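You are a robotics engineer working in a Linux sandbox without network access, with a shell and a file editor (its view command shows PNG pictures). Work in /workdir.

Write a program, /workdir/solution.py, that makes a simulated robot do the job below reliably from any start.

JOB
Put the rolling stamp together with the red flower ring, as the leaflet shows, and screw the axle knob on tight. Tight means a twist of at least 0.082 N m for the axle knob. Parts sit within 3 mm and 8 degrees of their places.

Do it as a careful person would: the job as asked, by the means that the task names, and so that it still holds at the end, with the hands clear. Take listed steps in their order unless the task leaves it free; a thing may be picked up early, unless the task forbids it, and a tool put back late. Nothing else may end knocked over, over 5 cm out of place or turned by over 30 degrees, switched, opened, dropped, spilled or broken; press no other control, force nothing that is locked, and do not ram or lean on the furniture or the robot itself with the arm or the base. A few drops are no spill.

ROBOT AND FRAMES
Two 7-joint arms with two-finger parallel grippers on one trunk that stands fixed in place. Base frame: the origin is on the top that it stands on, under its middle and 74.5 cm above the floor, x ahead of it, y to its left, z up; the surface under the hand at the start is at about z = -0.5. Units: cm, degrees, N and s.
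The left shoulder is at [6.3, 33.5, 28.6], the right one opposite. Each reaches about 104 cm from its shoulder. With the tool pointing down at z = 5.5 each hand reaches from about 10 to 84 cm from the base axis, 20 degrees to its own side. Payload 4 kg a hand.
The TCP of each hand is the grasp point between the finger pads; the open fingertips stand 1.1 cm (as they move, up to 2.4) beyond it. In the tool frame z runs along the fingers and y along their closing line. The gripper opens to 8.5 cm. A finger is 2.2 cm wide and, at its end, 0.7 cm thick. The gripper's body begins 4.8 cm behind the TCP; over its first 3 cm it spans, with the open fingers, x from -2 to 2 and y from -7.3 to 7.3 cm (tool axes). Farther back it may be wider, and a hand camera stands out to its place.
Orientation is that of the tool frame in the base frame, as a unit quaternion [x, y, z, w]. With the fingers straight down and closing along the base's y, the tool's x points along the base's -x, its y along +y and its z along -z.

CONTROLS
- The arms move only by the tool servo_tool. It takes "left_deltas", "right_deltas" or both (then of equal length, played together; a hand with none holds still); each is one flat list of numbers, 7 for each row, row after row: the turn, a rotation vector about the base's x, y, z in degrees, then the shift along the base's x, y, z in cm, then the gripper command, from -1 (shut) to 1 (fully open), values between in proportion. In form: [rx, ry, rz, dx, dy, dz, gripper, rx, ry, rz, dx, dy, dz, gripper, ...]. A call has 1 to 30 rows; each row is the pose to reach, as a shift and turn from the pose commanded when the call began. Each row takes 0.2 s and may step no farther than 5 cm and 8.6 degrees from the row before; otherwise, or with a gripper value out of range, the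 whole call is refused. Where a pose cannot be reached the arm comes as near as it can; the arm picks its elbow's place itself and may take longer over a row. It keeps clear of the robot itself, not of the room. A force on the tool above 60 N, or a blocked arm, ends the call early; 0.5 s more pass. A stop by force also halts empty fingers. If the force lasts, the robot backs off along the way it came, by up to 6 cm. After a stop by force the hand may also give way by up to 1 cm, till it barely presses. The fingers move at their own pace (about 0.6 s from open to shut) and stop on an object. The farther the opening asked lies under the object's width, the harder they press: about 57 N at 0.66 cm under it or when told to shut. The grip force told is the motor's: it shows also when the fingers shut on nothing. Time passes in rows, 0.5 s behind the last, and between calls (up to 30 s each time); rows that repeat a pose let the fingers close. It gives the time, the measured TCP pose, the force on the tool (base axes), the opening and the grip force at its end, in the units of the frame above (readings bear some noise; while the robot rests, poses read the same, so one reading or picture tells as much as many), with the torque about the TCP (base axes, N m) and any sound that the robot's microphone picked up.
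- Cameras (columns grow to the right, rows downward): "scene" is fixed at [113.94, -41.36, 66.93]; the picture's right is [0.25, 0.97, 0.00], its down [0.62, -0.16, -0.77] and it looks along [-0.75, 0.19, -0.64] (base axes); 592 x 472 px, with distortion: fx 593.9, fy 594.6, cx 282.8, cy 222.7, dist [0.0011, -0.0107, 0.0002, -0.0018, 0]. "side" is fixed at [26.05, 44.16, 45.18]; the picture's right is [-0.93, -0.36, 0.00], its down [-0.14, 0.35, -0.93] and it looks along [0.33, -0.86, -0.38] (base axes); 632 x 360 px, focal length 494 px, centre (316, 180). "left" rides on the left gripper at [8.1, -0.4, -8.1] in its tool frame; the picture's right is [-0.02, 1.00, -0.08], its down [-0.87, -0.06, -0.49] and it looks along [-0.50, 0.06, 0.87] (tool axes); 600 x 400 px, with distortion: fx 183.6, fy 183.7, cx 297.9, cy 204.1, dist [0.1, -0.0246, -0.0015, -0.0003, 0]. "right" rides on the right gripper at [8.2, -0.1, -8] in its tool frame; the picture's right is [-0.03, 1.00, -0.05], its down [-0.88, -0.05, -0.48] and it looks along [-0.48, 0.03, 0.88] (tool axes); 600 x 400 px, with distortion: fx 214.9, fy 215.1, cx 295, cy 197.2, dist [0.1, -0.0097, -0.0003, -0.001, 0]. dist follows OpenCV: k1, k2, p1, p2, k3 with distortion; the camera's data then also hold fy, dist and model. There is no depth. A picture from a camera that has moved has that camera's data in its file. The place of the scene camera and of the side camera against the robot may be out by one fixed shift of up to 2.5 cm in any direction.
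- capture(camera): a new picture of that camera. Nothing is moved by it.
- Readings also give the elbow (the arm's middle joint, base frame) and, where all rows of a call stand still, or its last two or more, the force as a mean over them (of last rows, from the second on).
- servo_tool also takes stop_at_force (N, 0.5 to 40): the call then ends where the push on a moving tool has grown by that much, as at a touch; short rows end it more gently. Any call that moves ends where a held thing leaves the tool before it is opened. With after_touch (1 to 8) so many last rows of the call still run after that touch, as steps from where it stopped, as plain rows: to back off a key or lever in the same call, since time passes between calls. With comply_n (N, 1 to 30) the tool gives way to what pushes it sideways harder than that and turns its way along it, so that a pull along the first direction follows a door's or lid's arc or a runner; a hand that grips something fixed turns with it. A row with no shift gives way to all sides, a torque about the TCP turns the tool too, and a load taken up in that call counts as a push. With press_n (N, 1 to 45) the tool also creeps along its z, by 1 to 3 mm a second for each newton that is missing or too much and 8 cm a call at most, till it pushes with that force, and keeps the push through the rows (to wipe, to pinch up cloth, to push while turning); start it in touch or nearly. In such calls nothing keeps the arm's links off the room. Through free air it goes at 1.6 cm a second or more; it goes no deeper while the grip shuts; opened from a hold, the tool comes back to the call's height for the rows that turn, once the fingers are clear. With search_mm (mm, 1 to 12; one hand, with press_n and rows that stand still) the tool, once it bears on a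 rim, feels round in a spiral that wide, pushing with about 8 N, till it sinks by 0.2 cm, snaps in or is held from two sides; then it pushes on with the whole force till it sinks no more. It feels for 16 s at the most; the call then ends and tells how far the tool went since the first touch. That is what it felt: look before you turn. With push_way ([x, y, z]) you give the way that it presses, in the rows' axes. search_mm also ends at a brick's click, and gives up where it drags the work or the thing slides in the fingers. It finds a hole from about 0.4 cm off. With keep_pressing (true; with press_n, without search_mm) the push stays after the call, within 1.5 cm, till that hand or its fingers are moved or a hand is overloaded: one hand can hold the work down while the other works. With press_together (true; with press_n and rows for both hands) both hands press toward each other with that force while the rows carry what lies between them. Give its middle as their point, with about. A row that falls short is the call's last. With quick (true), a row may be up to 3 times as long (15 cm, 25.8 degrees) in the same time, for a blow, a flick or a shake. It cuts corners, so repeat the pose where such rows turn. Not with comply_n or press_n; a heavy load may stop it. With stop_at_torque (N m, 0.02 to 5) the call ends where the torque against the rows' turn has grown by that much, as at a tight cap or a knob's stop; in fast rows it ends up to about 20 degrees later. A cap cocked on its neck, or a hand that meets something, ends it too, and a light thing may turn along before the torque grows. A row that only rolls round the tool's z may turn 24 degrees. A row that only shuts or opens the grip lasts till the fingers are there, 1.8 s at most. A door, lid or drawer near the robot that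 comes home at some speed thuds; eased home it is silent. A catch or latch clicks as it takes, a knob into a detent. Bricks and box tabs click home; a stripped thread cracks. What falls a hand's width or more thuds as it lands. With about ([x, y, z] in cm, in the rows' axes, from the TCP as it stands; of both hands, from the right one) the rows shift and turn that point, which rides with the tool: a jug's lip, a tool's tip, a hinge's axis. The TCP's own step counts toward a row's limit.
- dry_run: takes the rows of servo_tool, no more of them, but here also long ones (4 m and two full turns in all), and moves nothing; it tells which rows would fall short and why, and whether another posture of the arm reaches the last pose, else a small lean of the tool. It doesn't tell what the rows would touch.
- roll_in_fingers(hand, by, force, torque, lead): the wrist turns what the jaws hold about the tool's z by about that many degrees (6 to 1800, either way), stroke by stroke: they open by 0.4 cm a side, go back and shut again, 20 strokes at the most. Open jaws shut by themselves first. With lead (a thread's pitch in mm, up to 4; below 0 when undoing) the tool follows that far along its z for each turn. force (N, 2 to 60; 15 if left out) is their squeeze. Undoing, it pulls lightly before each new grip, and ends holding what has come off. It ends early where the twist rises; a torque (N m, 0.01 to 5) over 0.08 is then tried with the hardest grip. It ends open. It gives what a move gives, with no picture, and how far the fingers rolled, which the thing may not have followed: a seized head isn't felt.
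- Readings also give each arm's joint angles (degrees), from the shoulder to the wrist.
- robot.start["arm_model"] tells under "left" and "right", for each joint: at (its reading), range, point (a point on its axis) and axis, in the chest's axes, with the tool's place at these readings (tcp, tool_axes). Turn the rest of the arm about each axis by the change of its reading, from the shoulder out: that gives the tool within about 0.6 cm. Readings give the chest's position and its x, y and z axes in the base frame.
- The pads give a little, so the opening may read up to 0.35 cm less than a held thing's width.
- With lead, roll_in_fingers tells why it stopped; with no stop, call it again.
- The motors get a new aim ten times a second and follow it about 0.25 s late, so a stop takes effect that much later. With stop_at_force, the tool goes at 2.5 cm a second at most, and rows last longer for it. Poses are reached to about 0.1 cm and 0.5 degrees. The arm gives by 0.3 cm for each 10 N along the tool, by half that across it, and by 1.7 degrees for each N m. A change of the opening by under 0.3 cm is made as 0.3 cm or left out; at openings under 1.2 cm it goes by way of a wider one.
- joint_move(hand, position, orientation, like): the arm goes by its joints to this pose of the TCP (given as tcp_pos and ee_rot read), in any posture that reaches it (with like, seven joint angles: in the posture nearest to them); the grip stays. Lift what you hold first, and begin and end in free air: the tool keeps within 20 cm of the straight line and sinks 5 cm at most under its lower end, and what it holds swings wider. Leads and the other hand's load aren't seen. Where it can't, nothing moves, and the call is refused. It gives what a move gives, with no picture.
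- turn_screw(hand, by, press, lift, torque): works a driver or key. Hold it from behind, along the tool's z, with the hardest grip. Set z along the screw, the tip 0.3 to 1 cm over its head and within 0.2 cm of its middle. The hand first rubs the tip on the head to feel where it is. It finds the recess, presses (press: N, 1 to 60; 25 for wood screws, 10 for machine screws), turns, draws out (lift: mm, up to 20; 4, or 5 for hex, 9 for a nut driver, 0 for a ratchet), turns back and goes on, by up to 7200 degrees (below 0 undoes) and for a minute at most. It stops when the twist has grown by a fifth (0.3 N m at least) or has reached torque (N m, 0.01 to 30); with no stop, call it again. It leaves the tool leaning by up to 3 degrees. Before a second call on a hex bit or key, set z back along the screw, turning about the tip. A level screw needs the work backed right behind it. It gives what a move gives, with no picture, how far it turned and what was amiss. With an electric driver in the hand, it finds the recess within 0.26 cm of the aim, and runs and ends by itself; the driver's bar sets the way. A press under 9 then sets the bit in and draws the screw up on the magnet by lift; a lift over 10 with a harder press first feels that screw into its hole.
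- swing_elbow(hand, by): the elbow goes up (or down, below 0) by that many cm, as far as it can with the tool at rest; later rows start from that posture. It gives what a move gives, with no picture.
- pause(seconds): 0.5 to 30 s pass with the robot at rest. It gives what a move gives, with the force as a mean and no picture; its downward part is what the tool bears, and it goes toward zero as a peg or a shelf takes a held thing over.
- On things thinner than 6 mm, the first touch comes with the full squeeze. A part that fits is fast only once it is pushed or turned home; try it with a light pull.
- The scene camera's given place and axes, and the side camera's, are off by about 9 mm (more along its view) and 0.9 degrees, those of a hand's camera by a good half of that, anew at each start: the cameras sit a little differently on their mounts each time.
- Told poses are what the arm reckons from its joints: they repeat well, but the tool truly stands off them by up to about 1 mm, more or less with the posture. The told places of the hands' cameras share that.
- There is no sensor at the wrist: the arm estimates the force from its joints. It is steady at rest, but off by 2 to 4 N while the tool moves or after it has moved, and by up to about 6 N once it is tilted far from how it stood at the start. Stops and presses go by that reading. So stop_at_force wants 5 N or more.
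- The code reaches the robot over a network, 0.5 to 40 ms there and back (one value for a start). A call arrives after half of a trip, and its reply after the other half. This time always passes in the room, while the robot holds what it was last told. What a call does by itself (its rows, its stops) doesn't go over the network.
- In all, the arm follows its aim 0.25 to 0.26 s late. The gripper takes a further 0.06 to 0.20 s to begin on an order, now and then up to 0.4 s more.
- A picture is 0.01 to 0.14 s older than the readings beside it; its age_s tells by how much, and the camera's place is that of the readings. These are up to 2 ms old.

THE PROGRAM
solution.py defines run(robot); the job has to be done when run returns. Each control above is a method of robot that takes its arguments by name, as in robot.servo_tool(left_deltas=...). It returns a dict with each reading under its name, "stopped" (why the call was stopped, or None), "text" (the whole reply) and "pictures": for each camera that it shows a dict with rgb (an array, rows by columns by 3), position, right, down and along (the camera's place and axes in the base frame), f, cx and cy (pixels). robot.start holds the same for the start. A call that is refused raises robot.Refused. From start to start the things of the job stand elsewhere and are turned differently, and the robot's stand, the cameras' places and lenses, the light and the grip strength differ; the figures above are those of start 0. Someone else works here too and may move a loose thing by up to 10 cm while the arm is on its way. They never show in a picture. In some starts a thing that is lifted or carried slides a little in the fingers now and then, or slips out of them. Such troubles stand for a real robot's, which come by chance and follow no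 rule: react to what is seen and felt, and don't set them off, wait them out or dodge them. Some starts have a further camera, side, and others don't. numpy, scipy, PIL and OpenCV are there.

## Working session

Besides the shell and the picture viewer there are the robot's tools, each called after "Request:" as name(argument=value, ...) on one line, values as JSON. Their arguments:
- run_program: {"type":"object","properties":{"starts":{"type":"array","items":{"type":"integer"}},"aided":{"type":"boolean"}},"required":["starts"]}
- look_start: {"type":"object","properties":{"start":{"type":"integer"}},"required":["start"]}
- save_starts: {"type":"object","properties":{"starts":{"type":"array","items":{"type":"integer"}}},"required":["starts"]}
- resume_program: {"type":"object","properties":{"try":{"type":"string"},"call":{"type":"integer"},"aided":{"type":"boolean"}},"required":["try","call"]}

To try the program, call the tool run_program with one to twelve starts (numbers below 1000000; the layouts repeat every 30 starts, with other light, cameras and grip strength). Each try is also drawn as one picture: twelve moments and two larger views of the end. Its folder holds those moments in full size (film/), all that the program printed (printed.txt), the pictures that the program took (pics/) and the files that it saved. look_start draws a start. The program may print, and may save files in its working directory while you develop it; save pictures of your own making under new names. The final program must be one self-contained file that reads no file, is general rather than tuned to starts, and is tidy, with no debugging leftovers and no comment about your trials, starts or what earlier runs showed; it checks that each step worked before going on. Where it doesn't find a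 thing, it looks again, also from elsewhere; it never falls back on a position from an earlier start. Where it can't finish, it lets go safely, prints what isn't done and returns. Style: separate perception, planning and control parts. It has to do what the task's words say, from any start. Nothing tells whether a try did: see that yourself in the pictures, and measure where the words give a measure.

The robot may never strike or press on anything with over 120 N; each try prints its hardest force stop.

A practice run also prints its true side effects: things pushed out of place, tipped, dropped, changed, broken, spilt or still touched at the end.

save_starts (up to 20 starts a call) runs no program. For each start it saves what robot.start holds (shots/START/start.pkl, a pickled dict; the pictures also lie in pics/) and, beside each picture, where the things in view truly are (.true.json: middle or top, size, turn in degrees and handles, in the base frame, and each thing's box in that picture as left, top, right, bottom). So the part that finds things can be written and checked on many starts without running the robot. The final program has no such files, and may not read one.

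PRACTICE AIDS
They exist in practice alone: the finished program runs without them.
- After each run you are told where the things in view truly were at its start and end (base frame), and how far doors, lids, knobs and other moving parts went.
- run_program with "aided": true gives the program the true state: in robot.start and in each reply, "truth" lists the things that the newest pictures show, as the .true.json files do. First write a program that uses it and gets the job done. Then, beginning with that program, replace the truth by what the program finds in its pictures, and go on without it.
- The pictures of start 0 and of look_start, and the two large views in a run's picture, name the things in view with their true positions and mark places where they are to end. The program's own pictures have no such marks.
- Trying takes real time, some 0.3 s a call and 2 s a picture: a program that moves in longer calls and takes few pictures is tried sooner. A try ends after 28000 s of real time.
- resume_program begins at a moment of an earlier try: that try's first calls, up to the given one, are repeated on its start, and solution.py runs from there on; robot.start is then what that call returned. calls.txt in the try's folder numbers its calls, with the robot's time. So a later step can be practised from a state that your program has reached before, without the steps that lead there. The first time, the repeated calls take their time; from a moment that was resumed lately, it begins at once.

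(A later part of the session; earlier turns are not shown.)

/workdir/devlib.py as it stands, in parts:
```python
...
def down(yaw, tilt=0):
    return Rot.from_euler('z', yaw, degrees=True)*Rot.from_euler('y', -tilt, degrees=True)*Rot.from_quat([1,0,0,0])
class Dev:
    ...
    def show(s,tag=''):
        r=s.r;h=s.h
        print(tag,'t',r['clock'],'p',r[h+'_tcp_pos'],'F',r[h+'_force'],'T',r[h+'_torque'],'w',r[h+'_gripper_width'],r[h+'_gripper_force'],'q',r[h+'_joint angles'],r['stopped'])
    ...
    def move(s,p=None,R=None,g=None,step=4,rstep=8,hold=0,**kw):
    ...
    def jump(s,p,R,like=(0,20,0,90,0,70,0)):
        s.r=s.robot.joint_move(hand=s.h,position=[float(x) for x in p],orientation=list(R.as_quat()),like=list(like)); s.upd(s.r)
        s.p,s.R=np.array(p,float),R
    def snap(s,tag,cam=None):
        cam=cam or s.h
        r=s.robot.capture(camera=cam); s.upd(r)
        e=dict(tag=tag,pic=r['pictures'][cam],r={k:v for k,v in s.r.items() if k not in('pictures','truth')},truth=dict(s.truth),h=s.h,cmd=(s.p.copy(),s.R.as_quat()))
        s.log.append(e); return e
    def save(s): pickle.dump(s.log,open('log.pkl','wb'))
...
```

Request:
resume_program(try="runs/009_start9", call=105, aided=true)

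```text
start 9: the program ran to its end; ended at 267 s after 30 calls; force stops 0; side effects: roller handle is still touched; picture: runs/010_start9/film.png
truly, at the start (base frame, cm): roller handle middle [51.2, 24.1, 3.7], turned -147.0 degrees; spacer middle [65.7, 26.5, 0.9], turned 113.0 degrees; roller drum middle [71.4, 36.0, 1.9], turned -125.0 degrees; flower ring middle [34.1, 29.6, 1.7], turned 38.0 degrees; side disc middle [54.1, 10.7, 1.0], turned 56.0 degrees; axle knob middle [51.0, 32.9, 1.0], turned 131.0 degrees; rolling stamp leaflet middle [53.8, -5.0, 13.0], turned -174.0 degrees; project board middle [54.3, 22.2, 0.0], turned -172.0 degrees
truly, at the end (base frame, cm): roller handle middle [50.8, 24.9, 3.9], turned -150.0 degrees; spacer middle [57.5, 28.7, 1.5], turned 75.0 degrees; roller drum middle [57.4, 28.7, 3.5], turned -147.0 degrees; flower ring middle [57.5, 28.7, 3.7], turned -16.0 degrees; side disc middle [57.4, 28.7, 5.7], turned 33.0 degrees; axle knob middle [57.5, 28.7, 7.4], turned 116.0 degrees; project board middle [54.3, 22.2, 0.0], turned -172.0 degrees; dot ring middle [72.0, 17.6, 1.7], turned -172.0 degrees; rolling stamp leaflet middle [53.8, -5.0, 13.0], turned -174.0 degrees
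ip shut on nothing
    ['hardest press of base, trunk or arm so far: 60 N', 'stops so far: 1', 'fingers rolled: 150.0', 'strokes: 2', 'stopped: the grip shut on nothing']
       [57.5, 28.7, 7.4] 116.0 1 handle [50.8, 24.9, 3.9] -150.0
     right [-0.1, -1.9, -4.1] [0.17, -0.36, 0.12]
roll t 258.3 p [57.55, 28.57, 10.61] F [0.7, 0.3, -1.7] T [-0.06, 0.13, 0.13] w 0.0 57.6 q [0.6, 39.7, -6.9, 89.0, 5.7, 50.8, 21.3] the jaws are shut, and hold nothing
    ['hardest press of base, trunk or arm so far: 60 N', 'stops so far: 1', 'fingers rolled: 0.0', 'strokes: 0', 'stopped: the jaws are shut, and hold nothing']
       [57.5, 28.7, 7.4] 116.0 1 handle [50.8, 24.9, 3.9] -150.0
     right [0.1, -2.0, -4.1] [0.17, -0.35, 0.16]
roll t 260.3 p [57.55, 28.57, 10.61] F [0.9, 0.4, -1.9] T [-0.08, 0.15, 0.13] w 0.0 56.8 q [0.6, 39.7, -6.9, 89.0, 5.7, 50.8, 21.3] the jaws are shut, and hold nothing
    ['hardest press of base, trunk or arm so far: 60 N', 'stops so far: 1', 'fingers rolled: 0.0', 'strokes: 0', 'stopped: the jaws are shut, and hold nothing']
       [57.5, 28.7, 7.4] 116.0 1 handle [50.8, 24.9, 3.9] -150.0
     right [0.1, -2.0, -4.2] [0.21, -0.36, 0.14]
roll t 262.4 p [57.55, 28.57, 10.61] F [0.8, 0.4, -1.7] T [-0.09, 0.14, 0.11] w 0.0 57.6 q [0.6, 39.7, -6.9, 89.0, 5.7, 50.8, 21.3] the jaws are shut, and hold nothing
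    ['hardest press of base, trunk or arm so far: 60 N', 'stops so far: 1', 'fingers rolled: 0.0', 'strokes: 0', 'stopped: the jaws are shut, and hold nothing']
       [57.5, 28.7, 7.4] 116.0 1 handle [50.8, 24.9, 3.9] -150.0
     right [0.0, -2.1, -4.3] [0.18, -0.37, 0.12]
roll t 264.4 p [57.55, 28.57, 10.61] F [0.8, 0.3, -1.8] T [-0.07, 0.14, 0.13] w 0.0 57.7 q [0.6, 39.7, -6.9, 89.0, 5.7, 50.8, 21.3] the jaws are shut, and hold nothing
    ['hardest press of base, trunk or arm so far: 60 N', 'stops so far: 1', 'fingers rolled: 0.0', 'strokes: 0', 'stopped: the jaws are shut, and hold nothing']
       [57.5, 28.7, 7.4] 116.0 1 handle [50.8, 24.9, 3.9] -150.0
     right [0.1, -1.8, -4.3] [0.17, -0.36, 0.11]
roll t 266.5 p [57.55, 28.57, 10.61] F [0.9, 0.5, -1.7] T [-0.1, 0.15, 0.11] w 0.0 57.7 q [0.6, 39.7, -6.9, 89.0, 5.7, 50.8, 21.3] the jaws are shut, and hold nothing
    ['hardest press of base, trunk or arm so far: 60 N', 'stops so far: 1', 'fingers rolled: 0.0', 'strokes: 0', 'stopped: the jaws are shut, and hold nothing']
       [57.5, 28.7, 7.4] 116.0 1 handle [50.8, 24.9, 3.9] -150.0
     right [-0.1, -2.0, -4.2] [0.2, -0.37, 0.13]
```

```bash
cd /workdir; cat runs/010_start9/printed.txt | cut -c1-330 | head -24; cat runs/010_start9/calls.txt | tail -22
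```

```text
       [57.4, 28.6, 8.6] 133.0 0 handle [50.8, 24.9, 4.7] -150.0
 t 139.5 p [25.53, -4.51, 33.86] F [0.0, -1.6, -0.3] T [0.15, 0.11, -0.09] w 8.53 0.1 q [49.1, -13.4, -1.8, 118.3, -6.5, 48.7, 17.0] stopped (right hand): the arm was blocked (upper arm on something outside); the commanded pose is now the measured one
resync t 143.7 p [41.85, 19.96, 14.3] F [-1.3, -1.5, -2.1] T [0.33, -0.66, 0.01] w 5.52 0.1 q [85.0, 40.4, 27.8, 103.0, 51.3, 8.4, -82.6] None
    ['the right upper arm leant on something, up to 9 N', 'hardest press of base, trunk or arm so far: 60 N', 'stops so far: 1']
 t 143.7 p [41.85, 19.96, 14.3] F [-1.3, -1.5, -2.1] T [0.33, -0.66, 0.01] w 5.52 0.1 q [85.0, 40.4, 27.8, 103.0, 51.3, 8.4, -82.6] None
 t 146.8 p [44.9, 21.48, 3.21] F [-0.7, -1.9, -1.6] T [0.21, -0.54, 0.03] w 5.52 0.1 q [93.4, 62.9, 45.8, 100.7, 38.6, -10.1, -90.8] None
held t 149.2 p [44.9, 21.48, 3.21] F [-1.1, -1.8, -1.5] T [0.21, -0.58, -0.05] w 2.81 71.2 q [93.5, 62.9, 45.9, 100.7, 38.5, -10.2, -90.8] None
       [57.4, 28.7, 8.6] 133.0 1 handle [50.8, 24.9, 4.6] -151.0
resync t 152.0 p [57.54, 28.53, 9.9] F [-0.3, 0.1, 0.0] T [0.13, 0.01, 0.11] w 2.72 19.2 q [5.2, 40.5, 0.9, 88.4, -1.0, 51.3, -3.9] stopped in row 6 (left hand): the force on the tool changed by as much as was asked; the commanded pose now lies on the row's line, as far along as the tool got
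    ['hardest press of base, trunk or arm so far: 60 N', 'stops so far: 1', "stopped in row 6 (left hand): the force on the tool changed by as much as was asked; the commanded pose now lies on the row's line, as far along as the tool got"]
       [57.5, 28.6, 7.9] 133.0 1 handle [50.8, 24.9, 4.1] -151.0
roll t 187.7 p [57.56, 28.63, 9.94] F [0.9, 1.3, 0.5] T [-0.04, 0.17, 0.11] w 4.08 0.0 q [-13.2, 44.6, -30.6, 87.8, 25.9, 54.6, 95.1] None
    ['hardest press of base, trunk or arm so far: 60 N', 'stops so far: 1', 'fingers rolled: 480.0', 'strokes: 4']
       [57.5, 28.7, 7.6] 14.0 1 handle [50.8, 24.9, 4.0] -151.0
     right [-0.2, -1.6, -2.1] [0.11, -0.12, -0.02]
roll t 232.7 p [57.57, 28.69, 10.18] F [-0.6, 0.1, 1.6] T [-0.02, -0.01, -0.03] w 4.08 0.1 q [-4.1, 40.7, -14.7, 89.4, 12.8, 50.3, 45.6] None
    ['hardest press of base, trunk or arm so far: 60 N', 'stops so far: 1', 'fingers rolled: 480.0', 'strokes: 4']
       [57.5, 28.7, 7.5] -105.0 1 handle [50.8, 24.9, 4.0] -150.0
     right [0.5, -0.8, -1.2] [-0.03, 0.08, 0.05]
roll t 256.2 p [57.55, 28.57, 10.61] F [0.9, 0.4, -1.7] T [-0.09, 0.15, 0.12] w 0.0 57.0 q [0.6, 39.7, -6.9, 89.0, 5.7, 50.8, 21.3] the grip shut on nothing
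    ['hardest press of base, trunk or arm so far: 60 N', 'stops so far: 1', 'fingers rolled: 150.0', 'strokes: 2', 'stopped: the grip shut on nothing']
       [57.5, 28.7, 7.4] 116.0 1 handle [50.8, 24.9, 3.9] -150.0
     right [-0.1, -1.9, -4.1] [0.17, -0.36, 0.12]
roll t 258.3 p [57.55, 28.57, 10.61] F [0.7, 0.3, -1.7] T [-0.06, 0.13, 0.13] w 0.0 57.6 q [0.6, 39.7, -6.9, 89.0, 5.7, 50.8, 21.3] the jaws are shut, and hold nothing
114 149.2 s capture
115 149.2 s capture
116 149.3 s capture
117 150.2 s servo_tool
118 152.0 s servo_tool
119 152.0 s capture
120 187.7 s roll_in_fingers
121 187.7 s capture
122 232.7 s roll_in_fingers
123 232.8 s capture
124 256.2 s roll_in_fingers
125 256.3 s capture
126 258.3 s roll_in_fingers
127 258.3 s capture
128 260.3 s roll_in_fingers
129 260.4 s capture
130 262.4 s roll_in_fingers
131 262.4 s capture
132 264.4 s roll_in_fingers
133 264.5 s capture
134 266.5 s roll_in_fingers
135 266.5 s capture
```

```bash
cd /workdir; cat > solution.py <<'E'
import sys; sys.path.insert(0,'/workdir')
from devlib import *
G=lambda w: w/4.25-1
def run(robot):
    d=Dev(robot,'left'); d.g=G(2.4); z0=0.4
    e=Dev(robot,'right')
    def tr():
        d.snap('t'); print('      ',d.truth['axle knob']['centre'],d.truth['axle knob']['yaw'],d.truth['axle knob']['tilt'],'handle',d.truth['roller handle']['centre'],d.truth['roller handle']['yaw'])
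    d.move(d.p-[0,0,0.05],g=G(3.8),hold=3); tr()
    t=d.truth['roller handle']; ax=np.array(d.truth['axle knob']['centre'][:2]); a=np.radians(t['yaw']); u=np.array([np.cos(a),np.sin(a)])
    g=ax+14.5*u; R=down(t['yaw']+180,40)
    p=np.array([g[0],g[1],z0+2.9])
    e.jump([38,10,35],down(50,0),like=[50,25,0,80,0,70,0]); e.show()
    e.jump(p+[4*u[0],4*u[1],12],R,like=[55,40,0,90,0,30,0]); e.show()
    e.move(p,R,g=G(5.5),step=1,hold=1); e.show()
    e.move(g=G(2.4),hold=6); e.show('held'); tr()
    c=np.array(d.truth['axle knob']['centre'][:2]); z=z0+6.65+2.4
    for k in range(16):
        d.move([c[0],c[1],z],down(75),g=G(3.8),rstep=10,hold=1); d.show('back')
        d.move(g=G(2.5),hold=3)
        z-=0.125*150/360
        d.move([c[0],c[1],z],down(-75),rstep=8,stop_at_torque=0.12); d.show('turned'); tr()
        if d.r['stopped']: print('STOP',k,Rot.from_quat(d.r['left_ee_rot']).as_euler('xyz',degrees=True)); 
        if d.r['stopped'] and k>12: break
        d.move(g=G(3.8),hold=2)
    d.save()
E
```

```text
(no output)
```

Request:
resume_program(try="runs/009_start9", call=105, aided=true)

```text
start 9: the program ran to its end; ended at 318 s after 86 calls; force stops 0; side effects: roller handle is still touched; roller nut is still touched; picture: runs/011_start9/film.png
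truly, at the start (base frame, cm): roller handle middle [51.2, 24.1, 3.7], turned -147.0 degrees; spacer middle [65.7, 26.5, 0.9], turned 113.0 degrees; roller drum middle [71.4, 36.0, 1.9], turned -125.0 degrees; flower ring middle [34.1, 29.6, 1.7], turned 38.0 degrees; side disc middle [54.1, 10.7, 1.0], turned 56.0 degrees; axle knob middle [51.0, 32.9, 1.0], turned 131.0 degrees; rolling stamp leaflet middle [53.8, -5.0, 13.0], turned -174.0 degrees; project board middle [54.3, 22.2, 0.0], turned -172.0 degrees
truly, at the end (base frame, cm): roller handle middle [50.7, 25.0, 3.7], turned -150.0 degrees; roller drum middle [57.3, 28.8, 3.4], turned -130.0 degrees; flower ring middle [57.3, 28.9, 3.6], turned 27.0 degrees; side disc middle [57.3, 28.8, 5.6], turned 53.0 degrees; axle knob middle [57.3, 28.8, 7.0], turned 65.0 degrees; project board middle [54.4, 22.2, 0.0], turned -172.0 degrees; dot ring middle [72.1, 17.5, 1.7], turned -172.0 degrees; rolling stamp leaflet middle [53.8, -5.0, 13.0], turned -174.0 degrees
] None
       [57.3, 28.8, 7.2] 76.0 0 handle [50.7, 25.0, 3.7] -150.0
back t 286.0 p [57.4, 28.65, 8.87] F [1.5, -1.0, 0.5] T [0.13, 0.16, 0.05] w 3.8 0.2 q [17.0, 42.0, 20.5, 90.1, -17.8, 51.1, -64.9] None
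resync t 289.7 p [57.36, 28.66, 8.88] F [1.4, -0.7, 0.0] T [0.17, 0.13, -0.09] w 2.81 15.0 q [8.4, 41.2, 6.0, 89.5, -5.1, 49.8, -20.7] stopped in row 9 (left hand): the torque grew by the amount asked; the commanded pose is now the measured one
    ['stopped in row 9 (left hand): the torque grew by the amount asked; the commanded pose is now the measured one']
turned t 289.7 p [57.36, 28.66, 8.88] F [1.4, -0.7, 0.0] T [0.17, 0.13, -0.09] w 2.81 15.0 q [8.4, 41.2, 6.0, 89.5, -5.1, 49.8, -20.7] stopped in row 9 (left hand): the torque grew by the amount asked; the commanded pose is now the measured one
       [57.3, 28.8, 7.1] 22.0 0 handle [50.7, 25.0, 3.7] -150.0
STOP 12 [-1.79867187e+02  9.27401887e-02  2.01487729e+01]
back t 292.9 p [57.42, 28.74, 8.79] F [1.5, -0.3, 1.7] T [0.18, 0.3, 0.07] w 3.8 0.2 q [16.9, 42.1, 20.6, 90.1, -17.9, 51.0, -65.2] None
turned t 299.2 p [57.37, 28.68, 8.73] F [-0.8, -1.0, 0.6] T [0.06, -0.03, 0.06] w 2.76 13.5 q [-6.8, 43.2, -19.4, 89.0, 17.3, 50.7, 56.2] None
       [57.3, 28.8, 7.1] -129.0 0 handle [50.7, 25.0, 3.7] -150.0
back t 304.5 p [57.37, 28.73, 8.73] F [0.3, 0.4, 0.7] T [0.0, 0.0, 0.06] w 3.8 0.0 q [17.0, 42.1, 20.6, 90.2, -17.9, 50.9, -65.1] None
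turned t 310.3 p [57.35, 28.69, 8.69] F [0.8, 0.2, -0.1] T [-0.06, 0.25, 0.02] w 2.76 14.2 q [-6.9, 43.2, -19.5, 89.1, 17.3, 50.7, 56.2] None
       [57.3, 28.8, 7.0] 81.0 0 handle [50.7, 25.0, 3.7] -150.0
back t 315.6 p [57.37, 28.72, 8.62] F [2.5, -0.1, 1.0] T [0.1, 0.41, -0.04] w 3.76 0.0 q [17.0, 42.4, 20.6, 89.7, -17.8, 51.4, -65.1] None
resync t 318.4 p [57.36, 28.72, 8.62] F [0.1, -1.9, 1.1] T [0.33, -0.04, 0.05] w 2.76 14.5 q [14.5, 42.0, 16.3, 89.7, -14.0, 50.6, -51.7] stopped in row 3 (left hand): the torque grew by the amount asked; the commanded pose is now the measured one
    ['stopped in row 3 (left hand): the torque grew by the amount asked; the commanded pose is now the measured one']
turned t 318.4 p [57.36, 28.72, 8.62] F [0.1, -1.9, 1.1] T [0.33, -0.04, 0.05] w 2.76 14.5 q [14.5, 42.0, 16.3, 89.7, -14.0, 50.6, -51.7] stopped in row 3 (left hand): the torque grew by the amount asked; the commanded pose is now the measured one
       [57.3, 28.8, 7.0] 65.0 0 handle [50.7, 25.0, 3.7] -150.0
STOP 15 [-1.79788156e+02  1.43861195e-01  5.85099090e+01]
```

```bash
cd /workdir; cat runs/011_start9/printed.txt | cut -c1-210 | head -70; cat runs/011_start9/calls.txt | tail -5
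```

```text
       [57.4, 28.7, 7.7] 133.0 0 handle [50.7, 24.9, 3.7] -150.0
 t 141.2 p [38.01, 9.98, 34.95] F [-0.6, -2.6, -0.5] T [0.34, -0.12, -0.18] w 8.53 0.2 q [63.8, 32.1, 21.9, 56.2, -11.4, 93.3, 4.4] None
 t 146.2 p [41.35, 19.42, 15.23] F [-1.1, -2.2, -1.1] T [0.33, -0.41, -0.1] w 8.53 0.1 q [91.5, 41.0, 38.4, 102.4, -4.1, 9.7, -34.3] None
 t 149.5 p [44.8, 21.43, 3.27] F [-1.2, -2.0, -2.4] T [0.21, -0.51, 0.17] w 5.52 0.1 q [83.1, 56.1, 31.0, 97.6, -6.8, -1.5, -35.2] None
held t 151.6 p [44.81, 21.43, 3.29] F [-1.1, -1.5, -2.2] T [0.18, -0.54, 0.16] w 2.81 28.2 q [83.1, 56.1, 31.0, 97.6, -6.8, -1.5, -35.3] None
       [57.4, 28.7, 7.7] 133.0 0 handle [50.7, 25.0, 3.7] -151.0
back t 154.0 p [57.42, 28.65, 9.44] F [1.5, 1.8, -1.9] T [-0.12, 0.14, 0.05] w 3.84 0.0 q [17.1, 41.5, 20.8, 89.8, -17.9, 51.9, -65.0] None
resync t 160.2 p [57.45, 28.63, 9.42] F [0.1, 0.1, 0.7] T [-0.02, 0.03, 0.01] w 2.81 20.2 q [3.2, 41.0, -2.4, 88.6, 2.0, 50.7, 6.1] stopped in row 13 (left hand): the torque grew by the amount asked; the comman
    ['stopped in row 13 (left hand): the torque grew by the amount asked; the commanded pose is now the measured one']
turned t 160.2 p [57.45, 28.63, 9.42] F [0.1, 0.1, 0.7] T [-0.02, 0.03, 0.01] w 2.81 20.2 q [3.2, 41.0, -2.4, 88.6, 2.0, 50.7, 6.1] stopped in row 13 (left hand): the torque grew by the amount asked; the comman
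       [57.4, 28.7, 7.6] 45.0 0 handle [50.7, 25.0, 3.7] -151.0
STOP 0 [179.86130218   0.21549621 -12.40220282]
back t 164.1 p [57.42, 28.68, 9.42] F [0.2, 0.5, 0.0] T [-0.06, -0.08, 0.1] w 3.8 0.0 q [17.2, 41.8, 21.0, 89.4, -17.6, 52.4, -65.3] None
turned t 170.8 p [57.39, 28.66, 9.39] F [2.1, 0.5, -0.2] T [0.07, 0.27, 0.07] w 2.81 14.8 q [-7.0, 42.5, -19.3, 88.9, 16.5, 51.3, 57.1] None
       [57.3, 28.8, 7.6] -105.0 0 handle [50.7, 25.0, 3.7] -150.0
back t 176.0 p [57.42, 28.72, 9.32] F [-1.0, 0.9, 0.0] T [-0.09, -0.15, -0.02] w 3.8 0.0 q [17.3, 41.7, 21.0, 89.7, -17.6, 51.9, -65.4] None
resync t 179.4 p [57.44, 28.71, 9.31] F [1.6, -0.3, 1.2] T [0.16, 0.16, 0.21] w 2.81 14.9 q [13.8, 41.1, 15.0, 89.6, -12.6, 50.9, -47.2] stopped in row 4 (left hand): the torque grew by the amount asked; the co
    ['stopped in row 4 (left hand): the torque grew by the amount asked; the commanded pose is now the measured one']
turned t 179.4 p [57.44, 28.71, 9.31] F [1.6, -0.3, 1.2] T [0.16, 0.16, 0.21] w 2.81 14.9 q [13.8, 41.1, 15.0, 89.6, -12.6, 50.9, -47.2] stopped in row 4 (left hand): the torque grew by the amount asked; the co
       [57.3, 28.7, 7.6] -128.0 0 handle [50.7, 25.0, 3.7] -150.0
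STOP 2 [ 1.79949050e+02 -1.02587713e-01  5.28227954e+01]
back t 182.1 p [57.42, 28.67, 9.27] F [1.6, 0.2, -0.5] T [0.06, 0.31, 0.05] w 3.8 0.0 q [17.4, 41.7, 20.9, 89.9, -17.5, 51.6, -65.3] None
resync t 189.4 p [57.42, 28.64, 9.21] F [-0.4, 0.3, 0.5] T [0.07, 0.08, 0.22] w 2.76 12.7 q [-4.3, 42.0, -14.9, 89.0, 12.8, 50.5, 43.1] stopped in row 18 (left hand): the torque grew by the amount asked; the co
    ['stopped in row 18 (left hand): the torque grew by the amount asked; the commanded pose is now the measured one']
turned t 189.4 p [57.42, 28.64, 9.21] F [-0.4, 0.3, 0.5] T [0.07, 0.08, 0.22] w 2.76 12.7 q [-4.3, 42.0, -14.9, 89.0, 12.8, 50.5, 43.1] stopped in row 18 (left hand): the torque grew by the amount asked; the co
       [57.3, 28.8, 7.5] 99.0 0 handle [50.7, 25.0, 3.7] -150.0
STOP 3 [-179.88862472   -0.20029123  -58.15392173]
back t 194.3 p [57.45, 28.68, 9.26] F [1.3, -0.8, 0.6] T [0.1, 0.09, 0.08] w 3.76 0.1 q [17.1, 41.8, 20.7, 89.6, -17.6, 51.9, -65.1] None
resync t 202.1 p [57.39, 28.66, 9.22] F [0.7, -1.0, 1.1] T [0.29, 0.22, 0.16] w 2.76 14.6 q [-6.8, 42.6, -19.3, 89.0, 17.0, 51.1, 56.7] stopped in row 19 (left hand): the torque grew by the amount asked; the co
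    ['stopped in row 19 (left hand): the torque grew by the amount asked; the commanded pose is now the measured one']
turned t 202.1 p [57.39, 28.66, 9.22] F [0.7, -1.0, 1.1] T [0.29, 0.22, 0.16] w 2.76 14.6 q [-6.8, 42.6, -19.3, 89.0, 17.0, 51.1, 56.7] stopped in row 19 (left hand): the torque grew by the amount asked; the co
       [57.3, 28.8, 7.5] -51.0 0 handle [50.7, 25.0, 3.7] -150.0
STOP 4 [-1.79818371e+02  1.39890252e-01 -7.52068523e+01]
back t 207.3 p [57.38, 28.68, 9.18] F [2.3, 2.3, 0.7] T [-0.31, 0.34, 0.06] w 3.76 0.1 q [17.3, 41.8, 20.8, 89.9, -17.6, 51.6, -65.5] None
turned t 214.0 p [57.37, 28.67, 9.11] F [-1.0, -0.5, 0.8] T [0.15, -0.19, 0.09] w 2.76 14.0 q [-7.0, 42.7, -19.4, 89.0, 16.9, 51.1, 56.6] None
       [57.3, 28.7, 7.4] 158.0 0 handle [50.7, 25.0, 3.7] -150.0
back t 219.5 p [57.37, 28.67, 9.15] F [0.0, 0.6, -0.7] T [-0.1, 0.07, 0.1] w 3.76 0.1 q [17.4, 41.8, 20.9, 89.9, -17.6, 51.6, -65.7] None
turned t 225.3 p [57.38, 28.65, 9.1] F [0.0, 0.6, 0.9] T [0.01, 0.16, 0.07] w 2.76 14.2 q [-7.0, 42.8, -19.5, 89.0, 16.9, 51.0, 56.5] None
       [57.3, 28.7, 7.4] 8.0 0 handle [50.7, 25.0, 3.7] -150.0
back t 230.6 p [57.38, 28.65, 9.1] F [-0.6, -0.1, 0.1] T [0.02, -0.03, 0.11] w 3.76 0.0 q [17.5, 41.8, 20.9, 90.0, -17.5, 51.4, -65.7] None
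turned t 236.6 p [57.37, 28.64, 9.05] F [0.0, -0.6, 1.1] T [0.07, 0.12, -0.02] w 2.76 14.0 q [-6.9, 42.8, -19.4, 89.1, 17.1, 50.9, 56.4] None
       [57.3, 28.8, 7.3] -142.0 0 handle [50.7, 25.0, 3.7] -150.0
back t 241.9 p [57.41, 28.65, 9.03] F [1.6, -0.3, -1.9] T [0.03, 0.17, 0.08] w 3.76 0.0 q [17.3, 42.0, 20.8, 89.8, -17.6, 51.5, -65.7] None
turned t 248.4 p [57.39, 28.65, 9.0] F [1.5, 0.3, -0.7] T [-0.04, 0.26, 0.03] w 2.76 14.0 q [-6.9, 42.8, -19.5, 89.2, 17.2, 50.7, 56.4] None
       [57.3, 28.8, 7.3] 68.0 0 handle [50.7, 25.0, 3.7] -150.0
back t 253.7 p [57.41, 28.68, 9.0] F [-0.6, -0.2, -0.7] T [-0.01, -0.12, 0.04] w 3.76 0.0 q [17.3, 42.0, 20.8, 89.9, -17.6, 51.4, -65.6] None
resync t 259.9 p [57.39, 28.66, 8.98] F [2.1, 0.6, 0.9] T [0.04, 0.24, 0.13] w 2.76 14.6 q [2.3, 41.2, -4.2, 89.3, 3.9, 49.6, 10.1] stopped in row 13 (left hand): the torque grew by the amount asked; the comman
    ['stopped in row 13 (left hand): the torque grew by the amount asked; the commanded pose is now the measured one']
turned t 259.9 p [57.39, 28.66, 8.98] F [2.1, 0.6, 0.9] T [0.04, 0.24, 0.13] w 2.76 14.6 q [2.3, 41.2, -4.2, 89.3, 3.9, 49.6, 10.1] stopped in row 13 (left hand): the torque grew by the amount asked; the comman
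       [57.3, 28.8, 7.2] -26.0 0 handle [50.7, 25.0, 3.7] -150.0
STOP 9 [-1.79660621e+02  5.39293809e-02 -1.80582380e+01]
back t 263.9 p [57.39, 28.66, 8.91] F [0.8, 1.1, -2.6] T [-0.22, 0.15, 0.07] w 3.76 0.0 q [17.3, 42.0, 20.8, 89.9, -17.6, 51.3, -65.6] None
resync t 270.2 p [57.35, 28.69, 8.88] F [0.0, 0.9, 0.3] T [-0.11, 0.08, 0.04] w 2.72 11.7 q [0.0, 41.5, -7.9, 89.4, 7.2, 49.5, 21.2] stopped in row 15 (left hand): the torque grew by the amount asked; the comma
    ['stopped in row 15 (left hand): the torque grew by the amount asked; the commanded pose is now the measured one']
turned t 270.2 p [57.35, 28.69, 8.88] F [0.0, 0.9, 0.3] T [-0.11, 0.08, 0.04] w 2.72 11.7 q [0.0, 41.5, -7.9, 89.4, 7.2, 49.5, 21.2] stopped in row 15 (left hand): the torque grew by the amount asked; the comma
       [57.3, 28.8, 7.2] -133.0 0 handle [50.7, 25.0, 3.7] -150.0
STOP 10 [-1.79748236e+02 -4.76711428e-02 -3.16862690e+01]
back t 274.6 p [57.42, 28.7, 8.91] F [1.1, 0.6, 0.5] T [0.0, 0.12, 0.09] w 3.84 0.1 q [17.1, 42.0, 20.6, 89.9, -17.6, 51.3, -65.1] None
turned t 280.5 p [57.38, 28.66, 8.88] F [0.1, 0.6, 0.9] T [0.07, -0.05, -0.08] w 2.81 19.5 q [-7.0, 43.0, -19.6, 89.0, 17.3, 50.9, 56.7] None
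       [57.3, 28.8, 7.2] 76.0 0 handle [50.7, 25.0, 3.7] -150.0
back t 286.0 p [57.4, 28.65, 8.87] F [1.5, -1.0, 0.5] T [0.13, 0.16, 0.05] w 3.8 0.2 q [17.0, 42.0, 20.5, 90.1, -17.8, 51.1, -64.9] None
resync t 289.7 p [57.36, 28.66, 8.88] F [1.4, -0.7, 0.0] T [0.17, 0.13, -0.09] w 2.81 15.0 q [8.4, 41.2, 6.0, 89.5, -5.1, 49.8, -20.7] stopped in row 9 (left hand): the torque grew by the amount asked; the comm
    ['stopped in row 9 (left hand): the torque grew by the amount asked; the commanded pose is now the measured one']
turned t 289.7 p [57.36, 28.66, 8.88] F [1.4, -0.7, 0.0] T [0.17, 0.13, -0.09] w 2.81 15.0 q [8.4, 41.2, 6.0, 89.5, -5.1, 49.8, -20.7] stopped in row 9 (left hand): the torque grew by the amount asked; the comm
       [57.3, 28.8, 7.1] 22.0 0 handle [50.7, 25.0, 3.7] -150.0
STOP 12 [-1.79867187e+02  9.27401887e-02  2.01487729e+01]
back t 292.9 p [57.42, 28.74, 8.79] F [1.5, -0.3, 1.7] T [0.18, 0.3, 0.07] w 3.8 0.2 q [16.9, 42.1, 20.6, 90.1, -17.9, 51.0, -65.2] None
turned t 299.2 p [57.37, 28.68, 8.73] F [-0.8, -1.0, 0.6] T [0.06, -0.03, 0.06] w 2.76 13.5 q [-6.8, 43.2, -19.4, 89.0, 17.3, 50.7, 56.2] None
       [57.3, 28.8, 7.1] -129.0 0 handle [50.7, 25.0, 3.7] -150.0
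back t 304.5 p [57.37, 28.73, 8.73] F [0.3, 0.4, 0.7] T [0.0, 0.0, 0.06] w 3.8 0.0 q [17.0, 42.1, 20.6, 90.2, -17.9, 50.9, -65.1] None
187 311.7 s servo_tool
188 315.6 s servo_tool
189 317.1 s servo_tool
190 318.4 s servo_tool
191 318.4 s capture
```

```bash
cd /workdir; cat > solution.py <<'E'
import sys; sys.path.insert(0,'/workdir')
from devlib import *
G=lambda w: w/4.25-1
def run(robot):
    d=Dev(robot,'left'); d.g=G(3.8); z0=0.4
    def tr():
        d.snap('t'); k=d.truth['axle knob']; return k['centre'][2],k['yaw'],d.truth['roller handle']['yaw']
    def rest(s=1.5):
        r=robot.pause(seconds=s); 
        T=np.array(r['right_torque']); F=np.array(r['right_force']); lever=(np.array(r['right_tcp_pos'])-r['left_tcp_pos'])/100
        return r['left_torque'][2], round(T[2]+np.cross(lever,F)[2],3)
    d.move(hold=2)
    c=[57.36,28.72]; z=8.6
    last=tr()[1]; tot=0
    for k in range(6):
        d.move([c[0],c[1],z],down(75),g=G(3.8),rstep=10,hold=1)
        d.move(g=G(2.0),hold=3); d.show('grip'); print(rest())
        for yaw in ((-75,) if k<2 else (50,25,0,-25,-50,-75)):
            d.move([c[0],c[1],z],down(yaw),rstep=8); a=tr(); tot+=(last-a[1]+30)%360-30; last=a[1]
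            print(k,yaw,'knob',a,'tot',tot,'rest',rest(),d.r['stopped'],[l for l in d.r['text'].split('\n') if 'sound' in l or 'hear' in l])
        d.move(g=G(3.8),hold=2); print('open',rest()); z-=0.04
    print(d.r['text'])
    d.save()
E
```

```text
(no output)
```

Request:
resume_program(try="runs/011_start9", call=190, aided=true)

```text
start 9: the program ran to its end; ended at 480 s after 110 calls; force stops 0; side effects: roller handle is still touched; picture: runs/012_start9/film.png
truly, at the start (base frame, cm): roller handle middle [51.2, 24.1, 3.7], turned -147.0 degrees; spacer middle [65.7, 26.5, 0.9], turned 113.0 degrees; roller drum middle [71.4, 36.0, 1.9], turned -125.0 degrees; flower ring middle [34.1, 29.6, 1.7], turned 38.0 degrees; side disc middle [54.1, 10.7, 1.0], turned 56.0 degrees; axle knob middle [51.0, 32.9, 1.0], turned 131.0 degrees; rolling stamp leaflet middle [53.8, -5.0, 13.0], turned -174.0 degrees; project board middle [54.3, 22.2, 0.0], turned -172.0 degrees
truly, at the end (base frame, cm): roller handle middle [50.7, 25.0, 3.7], turned -151.0 degrees; roller drum middle [57.4, 28.7, 3.4], turned -131.0 degrees; flower ring middle [57.4, 28.8, 3.6], turned 26.0 degrees; side disc middle [57.4, 28.7, 5.6], turned 52.0 degrees; axle knob middle [57.4, 28.7, 6.9], turned 131.0 degrees; project board middle [54.3, 22.2, 0.0], turned -172.0 degrees; dot ring middle [72.1, 17.5, 1.7], turned -172.0 degrees; rolling stamp leaflet middle [53.8, -5.0, 13.0], turned -174.0 degrees
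0.711)) None []
3 -25 knob (6.9, 130.0, -151.0) tot 295.0 rest (0.91, np.float64(-0.578)) None []
3 -50 knob (6.9, 129.0, -152.0) tot 296.0 rest (1.03, np.float64(-0.516)) None []
3 -75 knob (6.9, 128.0, -152.0) tot 297.0 rest (1.04, np.float64(-0.703)) None []
open (-0.03, np.float64(0.064))
grip t 421.8 p [57.33, 28.61, 8.39] F [0.5, -1.3, 0.5] T [0.11, -0.28, 0.16] w 2.76 56.9 q [17.2, 42.5, 20.7, 90.2, -18.0, 50.7, -65.1] None
(0.14, np.float64(0.252))
4 50 knob (6.9, 129.0, -152.0) tot 296.0 rest (1.01, np.float64(-1.194)) None []
4 25 knob (6.9, 130.0, -151.0) tot 295.0 rest (0.64, np.float64(-0.584)) None []
4 0 knob (6.9, 130.0, -151.0) tot 295.0 rest (0.6, np.float64(-0.396)) None []
4 -25 knob (6.9, 129.0, -151.0) tot 296.0 rest (0.82, np.float64(-0.581)) None []
4 -50 knob (6.9, 129.0, -152.0) tot 296.0 rest (0.91, np.float64(-0.768)) None []
4 -75 knob (6.9, 128.0, -152.0) tot 297.0 rest (1.1, np.float64(-0.817)) None []
open (0.11, np.float64(0.068))
grip t 453.8 p [57.35, 28.61, 8.42] F [0.5, 0.2, -1.3] T [-0.12, -0.36, 0.07] w 2.76 56.2 q [17.3, 42.3, 20.7, 90.5, -18.1, 50.3, -65.1] None
(0.08, np.float64(0.151))
5 50 knob (6.9, 129.0, -152.0) tot 296.0 rest (0.95, np.float64(-0.75)) None []
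5 25 knob (6.9, 130.0, -151.0) tot 295.0 rest (0.68, np.float64(-0.19)) None []
5 0 knob (6.9, 130.0, -151.0) tot 295.0 rest (0.66, np.float64(-0.463)) None []
5 -25 knob (6.9, 129.0, -151.0) tot 296.0 rest (0.83, np.float64(-0.712)) None []
5 -50 knob (6.9, 129.0, -152.0) tot 296.0 rest (0.92, np.float64(-0.492)) None []
5 -75 knob (6.9, 128.0, -153.0) tot 297.0 rest (1.02, np.float64(-0.935)) None []
open (0.06, np.float64(-0.339))
clock: 477.6
left_tcp_pos: [57.35, 28.59, 8.35]
left_ee_rot: [0.793, -0.609, 0.001, -0.001]
left_force: [0.7, -0.2, -0.8]
left_mean force: [0.74, 0.26, -0.11]
left_torque: [0.05, 0.08, 0.06]
left_gripper_width: 3.8
left_gripper_force: 0.0
left_joint angles: [-6.9, 43.5, -19.5, 89.3, 17.5, 50.2, 56.1]
left_elbow: [34.49, 37.0, 59.29]
right_tcp_pos: [44.79, 21.49, 3.28]
right_ee_rot: [0.908, 0.243, 0.329, -0.089]
right_force: [-1.1, 0.8, -0.3]
right_mean force: [-1.08, -0.8, -0.72]
right_torque: [-0.15, -0.13, -0.14]
right_gripper_width: 2.81
right_gripper_force: 28.0
right_joint angles: [83.0, 56.1, 30.9, 97.5, -6.9, -1.4, -35.1]
right_elbow: [10.91, 1.78, 51.81]
left joints allow a turn about the tool's z of: [150.0, -290.0]
chest position: [0.01, -0.02, 28.59]
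chest axes: [[1.0, 0.0, 0.0], [0.0, 1.0, 0.0], [0.0, 0.0, 1.0]]
```

```bash
cd /workdir; cat runs/012_start9/printed.txt | cut -c1-210 | head -52
```

```text
grip t 322.6 p [57.39, 28.71, 8.57] F [0.9, 1.3, 0.6] T [-0.06, 0.05, 0.1] w 2.72 49.0 q [17.0, 42.4, 20.6, 89.9, -17.8, 51.2, -65.0] None
(0.1, np.float64(0.188))
0 -75 knob (7.0, -85.0, -150.0) tot 150.0 rest (0.05, np.float64(0.308)) None []
open (0.02, np.float64(0.4))
grip t 340.2 p [57.38, 28.72, 8.55] F [-2.6, 0.3, 0.9] T [0.04, -0.38, -0.06] w 2.72 49.5 q [17.1, 42.2, 20.7, 90.4, -18.0, 50.6, -65.2] None
(-0.07, np.float64(0.604))
1 -75 knob (6.9, 129.0, -151.0) tot 296.0 rest (1.15, np.float64(-0.779)) None []
open (-0.05, np.float64(0.458))
grip t 357.8 p [57.36, 28.67, 8.5] F [0.2, 1.0, 0.4] T [0.0, -0.01, 0.08] w 2.76 56.7 q [17.0, 42.4, 20.6, 90.1, -18.0, 50.8, -65.1] None
(0.09, np.float64(0.352))
2 50 knob (7.0, 129.0, -151.0) tot 296.0 rest (0.96, np.float64(-0.965)) None []
2 25 knob (6.9, 130.0, -151.0) tot 295.0 rest (0.73, np.float64(-0.545)) None []
2 0 knob (6.9, 130.0, -151.0) tot 295.0 rest (0.59, np.float64(-0.693)) None []
2 -25 knob (6.9, 130.0, -151.0) tot 295.0 rest (0.84, np.float64(-0.66)) None []
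2 -50 knob (6.9, 129.0, -152.0) tot 296.0 rest (0.88, np.float64(-0.758)) None []
2 -75 knob (6.9, 128.0, -152.0) tot 297.0 rest (1.08, np.float64(-0.539)) None []
open (0.01, np.float64(0.087))
grip t 389.6 p [57.39, 28.69, 8.47] F [0.1, -0.2, 0.4] T [0.0, 0.01, 0.13] w 2.76 56.8 q [17.1, 42.6, 20.7, 89.9, -17.9, 51.1, -65.3] None
(0.13, np.float64(0.168))
3 50 knob (7.0, 129.0, -152.0) tot 296.0 rest (1.12, np.float64(-0.731)) None []
3 25 knob (6.9, 130.0, -151.0) tot 295.0 rest (0.69, np.float64(-0.589)) None []
3 0 knob (6.9, 130.0, -151.0) tot 295.0 rest (0.7, np.float64(-0.711)) None []
3 -25 knob (6.9, 130.0, -151.0) tot 295.0 rest (0.91, np.float64(-0.578)) None []
3 -50 knob (6.9, 129.0, -152.0) tot 296.0 rest (1.03, np.float64(-0.516)) None []
3 -75 knob (6.9, 128.0, -152.0) tot 297.0 rest (1.04, np.float64(-0.703)) None []
open (-0.03, np.float64(0.064))
grip t 421.8 p [57.33, 28.61, 8.39] F [0.5, -1.3, 0.5] T [0.11, -0.28, 0.16] w 2.76 56.9 q [17.2, 42.5, 20.7, 90.2, -18.0, 50.7, -65.1] None
(0.14, np.float64(0.252))
4 50 knob (6.9, 129.0, -152.0) tot 296.0 rest (1.01, np.float64(-1.194)) None []
4 25 knob (6.9, 130.0, -151.0) tot 295.0 rest (0.64, np.float64(-0.584)) None []
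4 0 knob (6.9, 130.0, -151.0) tot 295.0 rest (0.6, np.float64(-0.396)) None []
4 -25 knob (6.9, 129.0, -151.0) tot 296.0 rest (0.82, np.float64(-0.581)) None []
4 -50 knob (6.9, 129.0, -152.0) tot 296.0 rest (0.91, np.float64(-0.768)) None []
4 -75 knob (6.9, 128.0, -152.0) tot 297.0 rest (1.1, np.float64(-0.817)) None []
open (0.11, np.float64(0.068))
grip t 453.8 p [57.35, 28.61, 8.42] F [0.5, 0.2, -1.3] T [-0.12, -0.36, 0.07] w 2.76 56.2 q [17.3, 42.3, 20.7, 90.5, -18.1, 50.3, -65.1] None
(0.08, np.float64(0.151))
5 50 knob (6.9, 129.0, -152.0) tot 296.0 rest (0.95, np.float64(-0.75)) None []
5 25 knob (6.9, 130.0, -151.0) tot 295.0 rest (0.68, np.float64(-0.19)) None []
5 0 knob (6.9, 130.0, -151.0) tot 295.0 rest (0.66, np.float64(-0.463)) None []
5 -25 knob (6.9, 129.0, -151.0) tot 296.0 rest (0.83, np.float64(-0.712)) None []
5 -50 knob (6.9, 129.0, -152.0) tot 296.0 rest (0.92, np.float64(-0.492)) None []
5 -75 knob (6.9, 128.0, -153.0) tot 297.0 rest (1.02, np.float64(-0.935)) None []
open (0.06, np.float64(-0.339))
clock: 477.6
left_tcp_pos: [57.35, 28.59, 8.35]
left_ee_rot: [0.793, -0.609, 0.001, -0.001]
left_force: [0.7, -0.2, -0.8]
left_mean force: [0.74, 0.26, -0.11]
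left_torque: [0.05, 0.08, 0.06]
left_gripper_width: 3.8
left_gripper_force: 0.0
```

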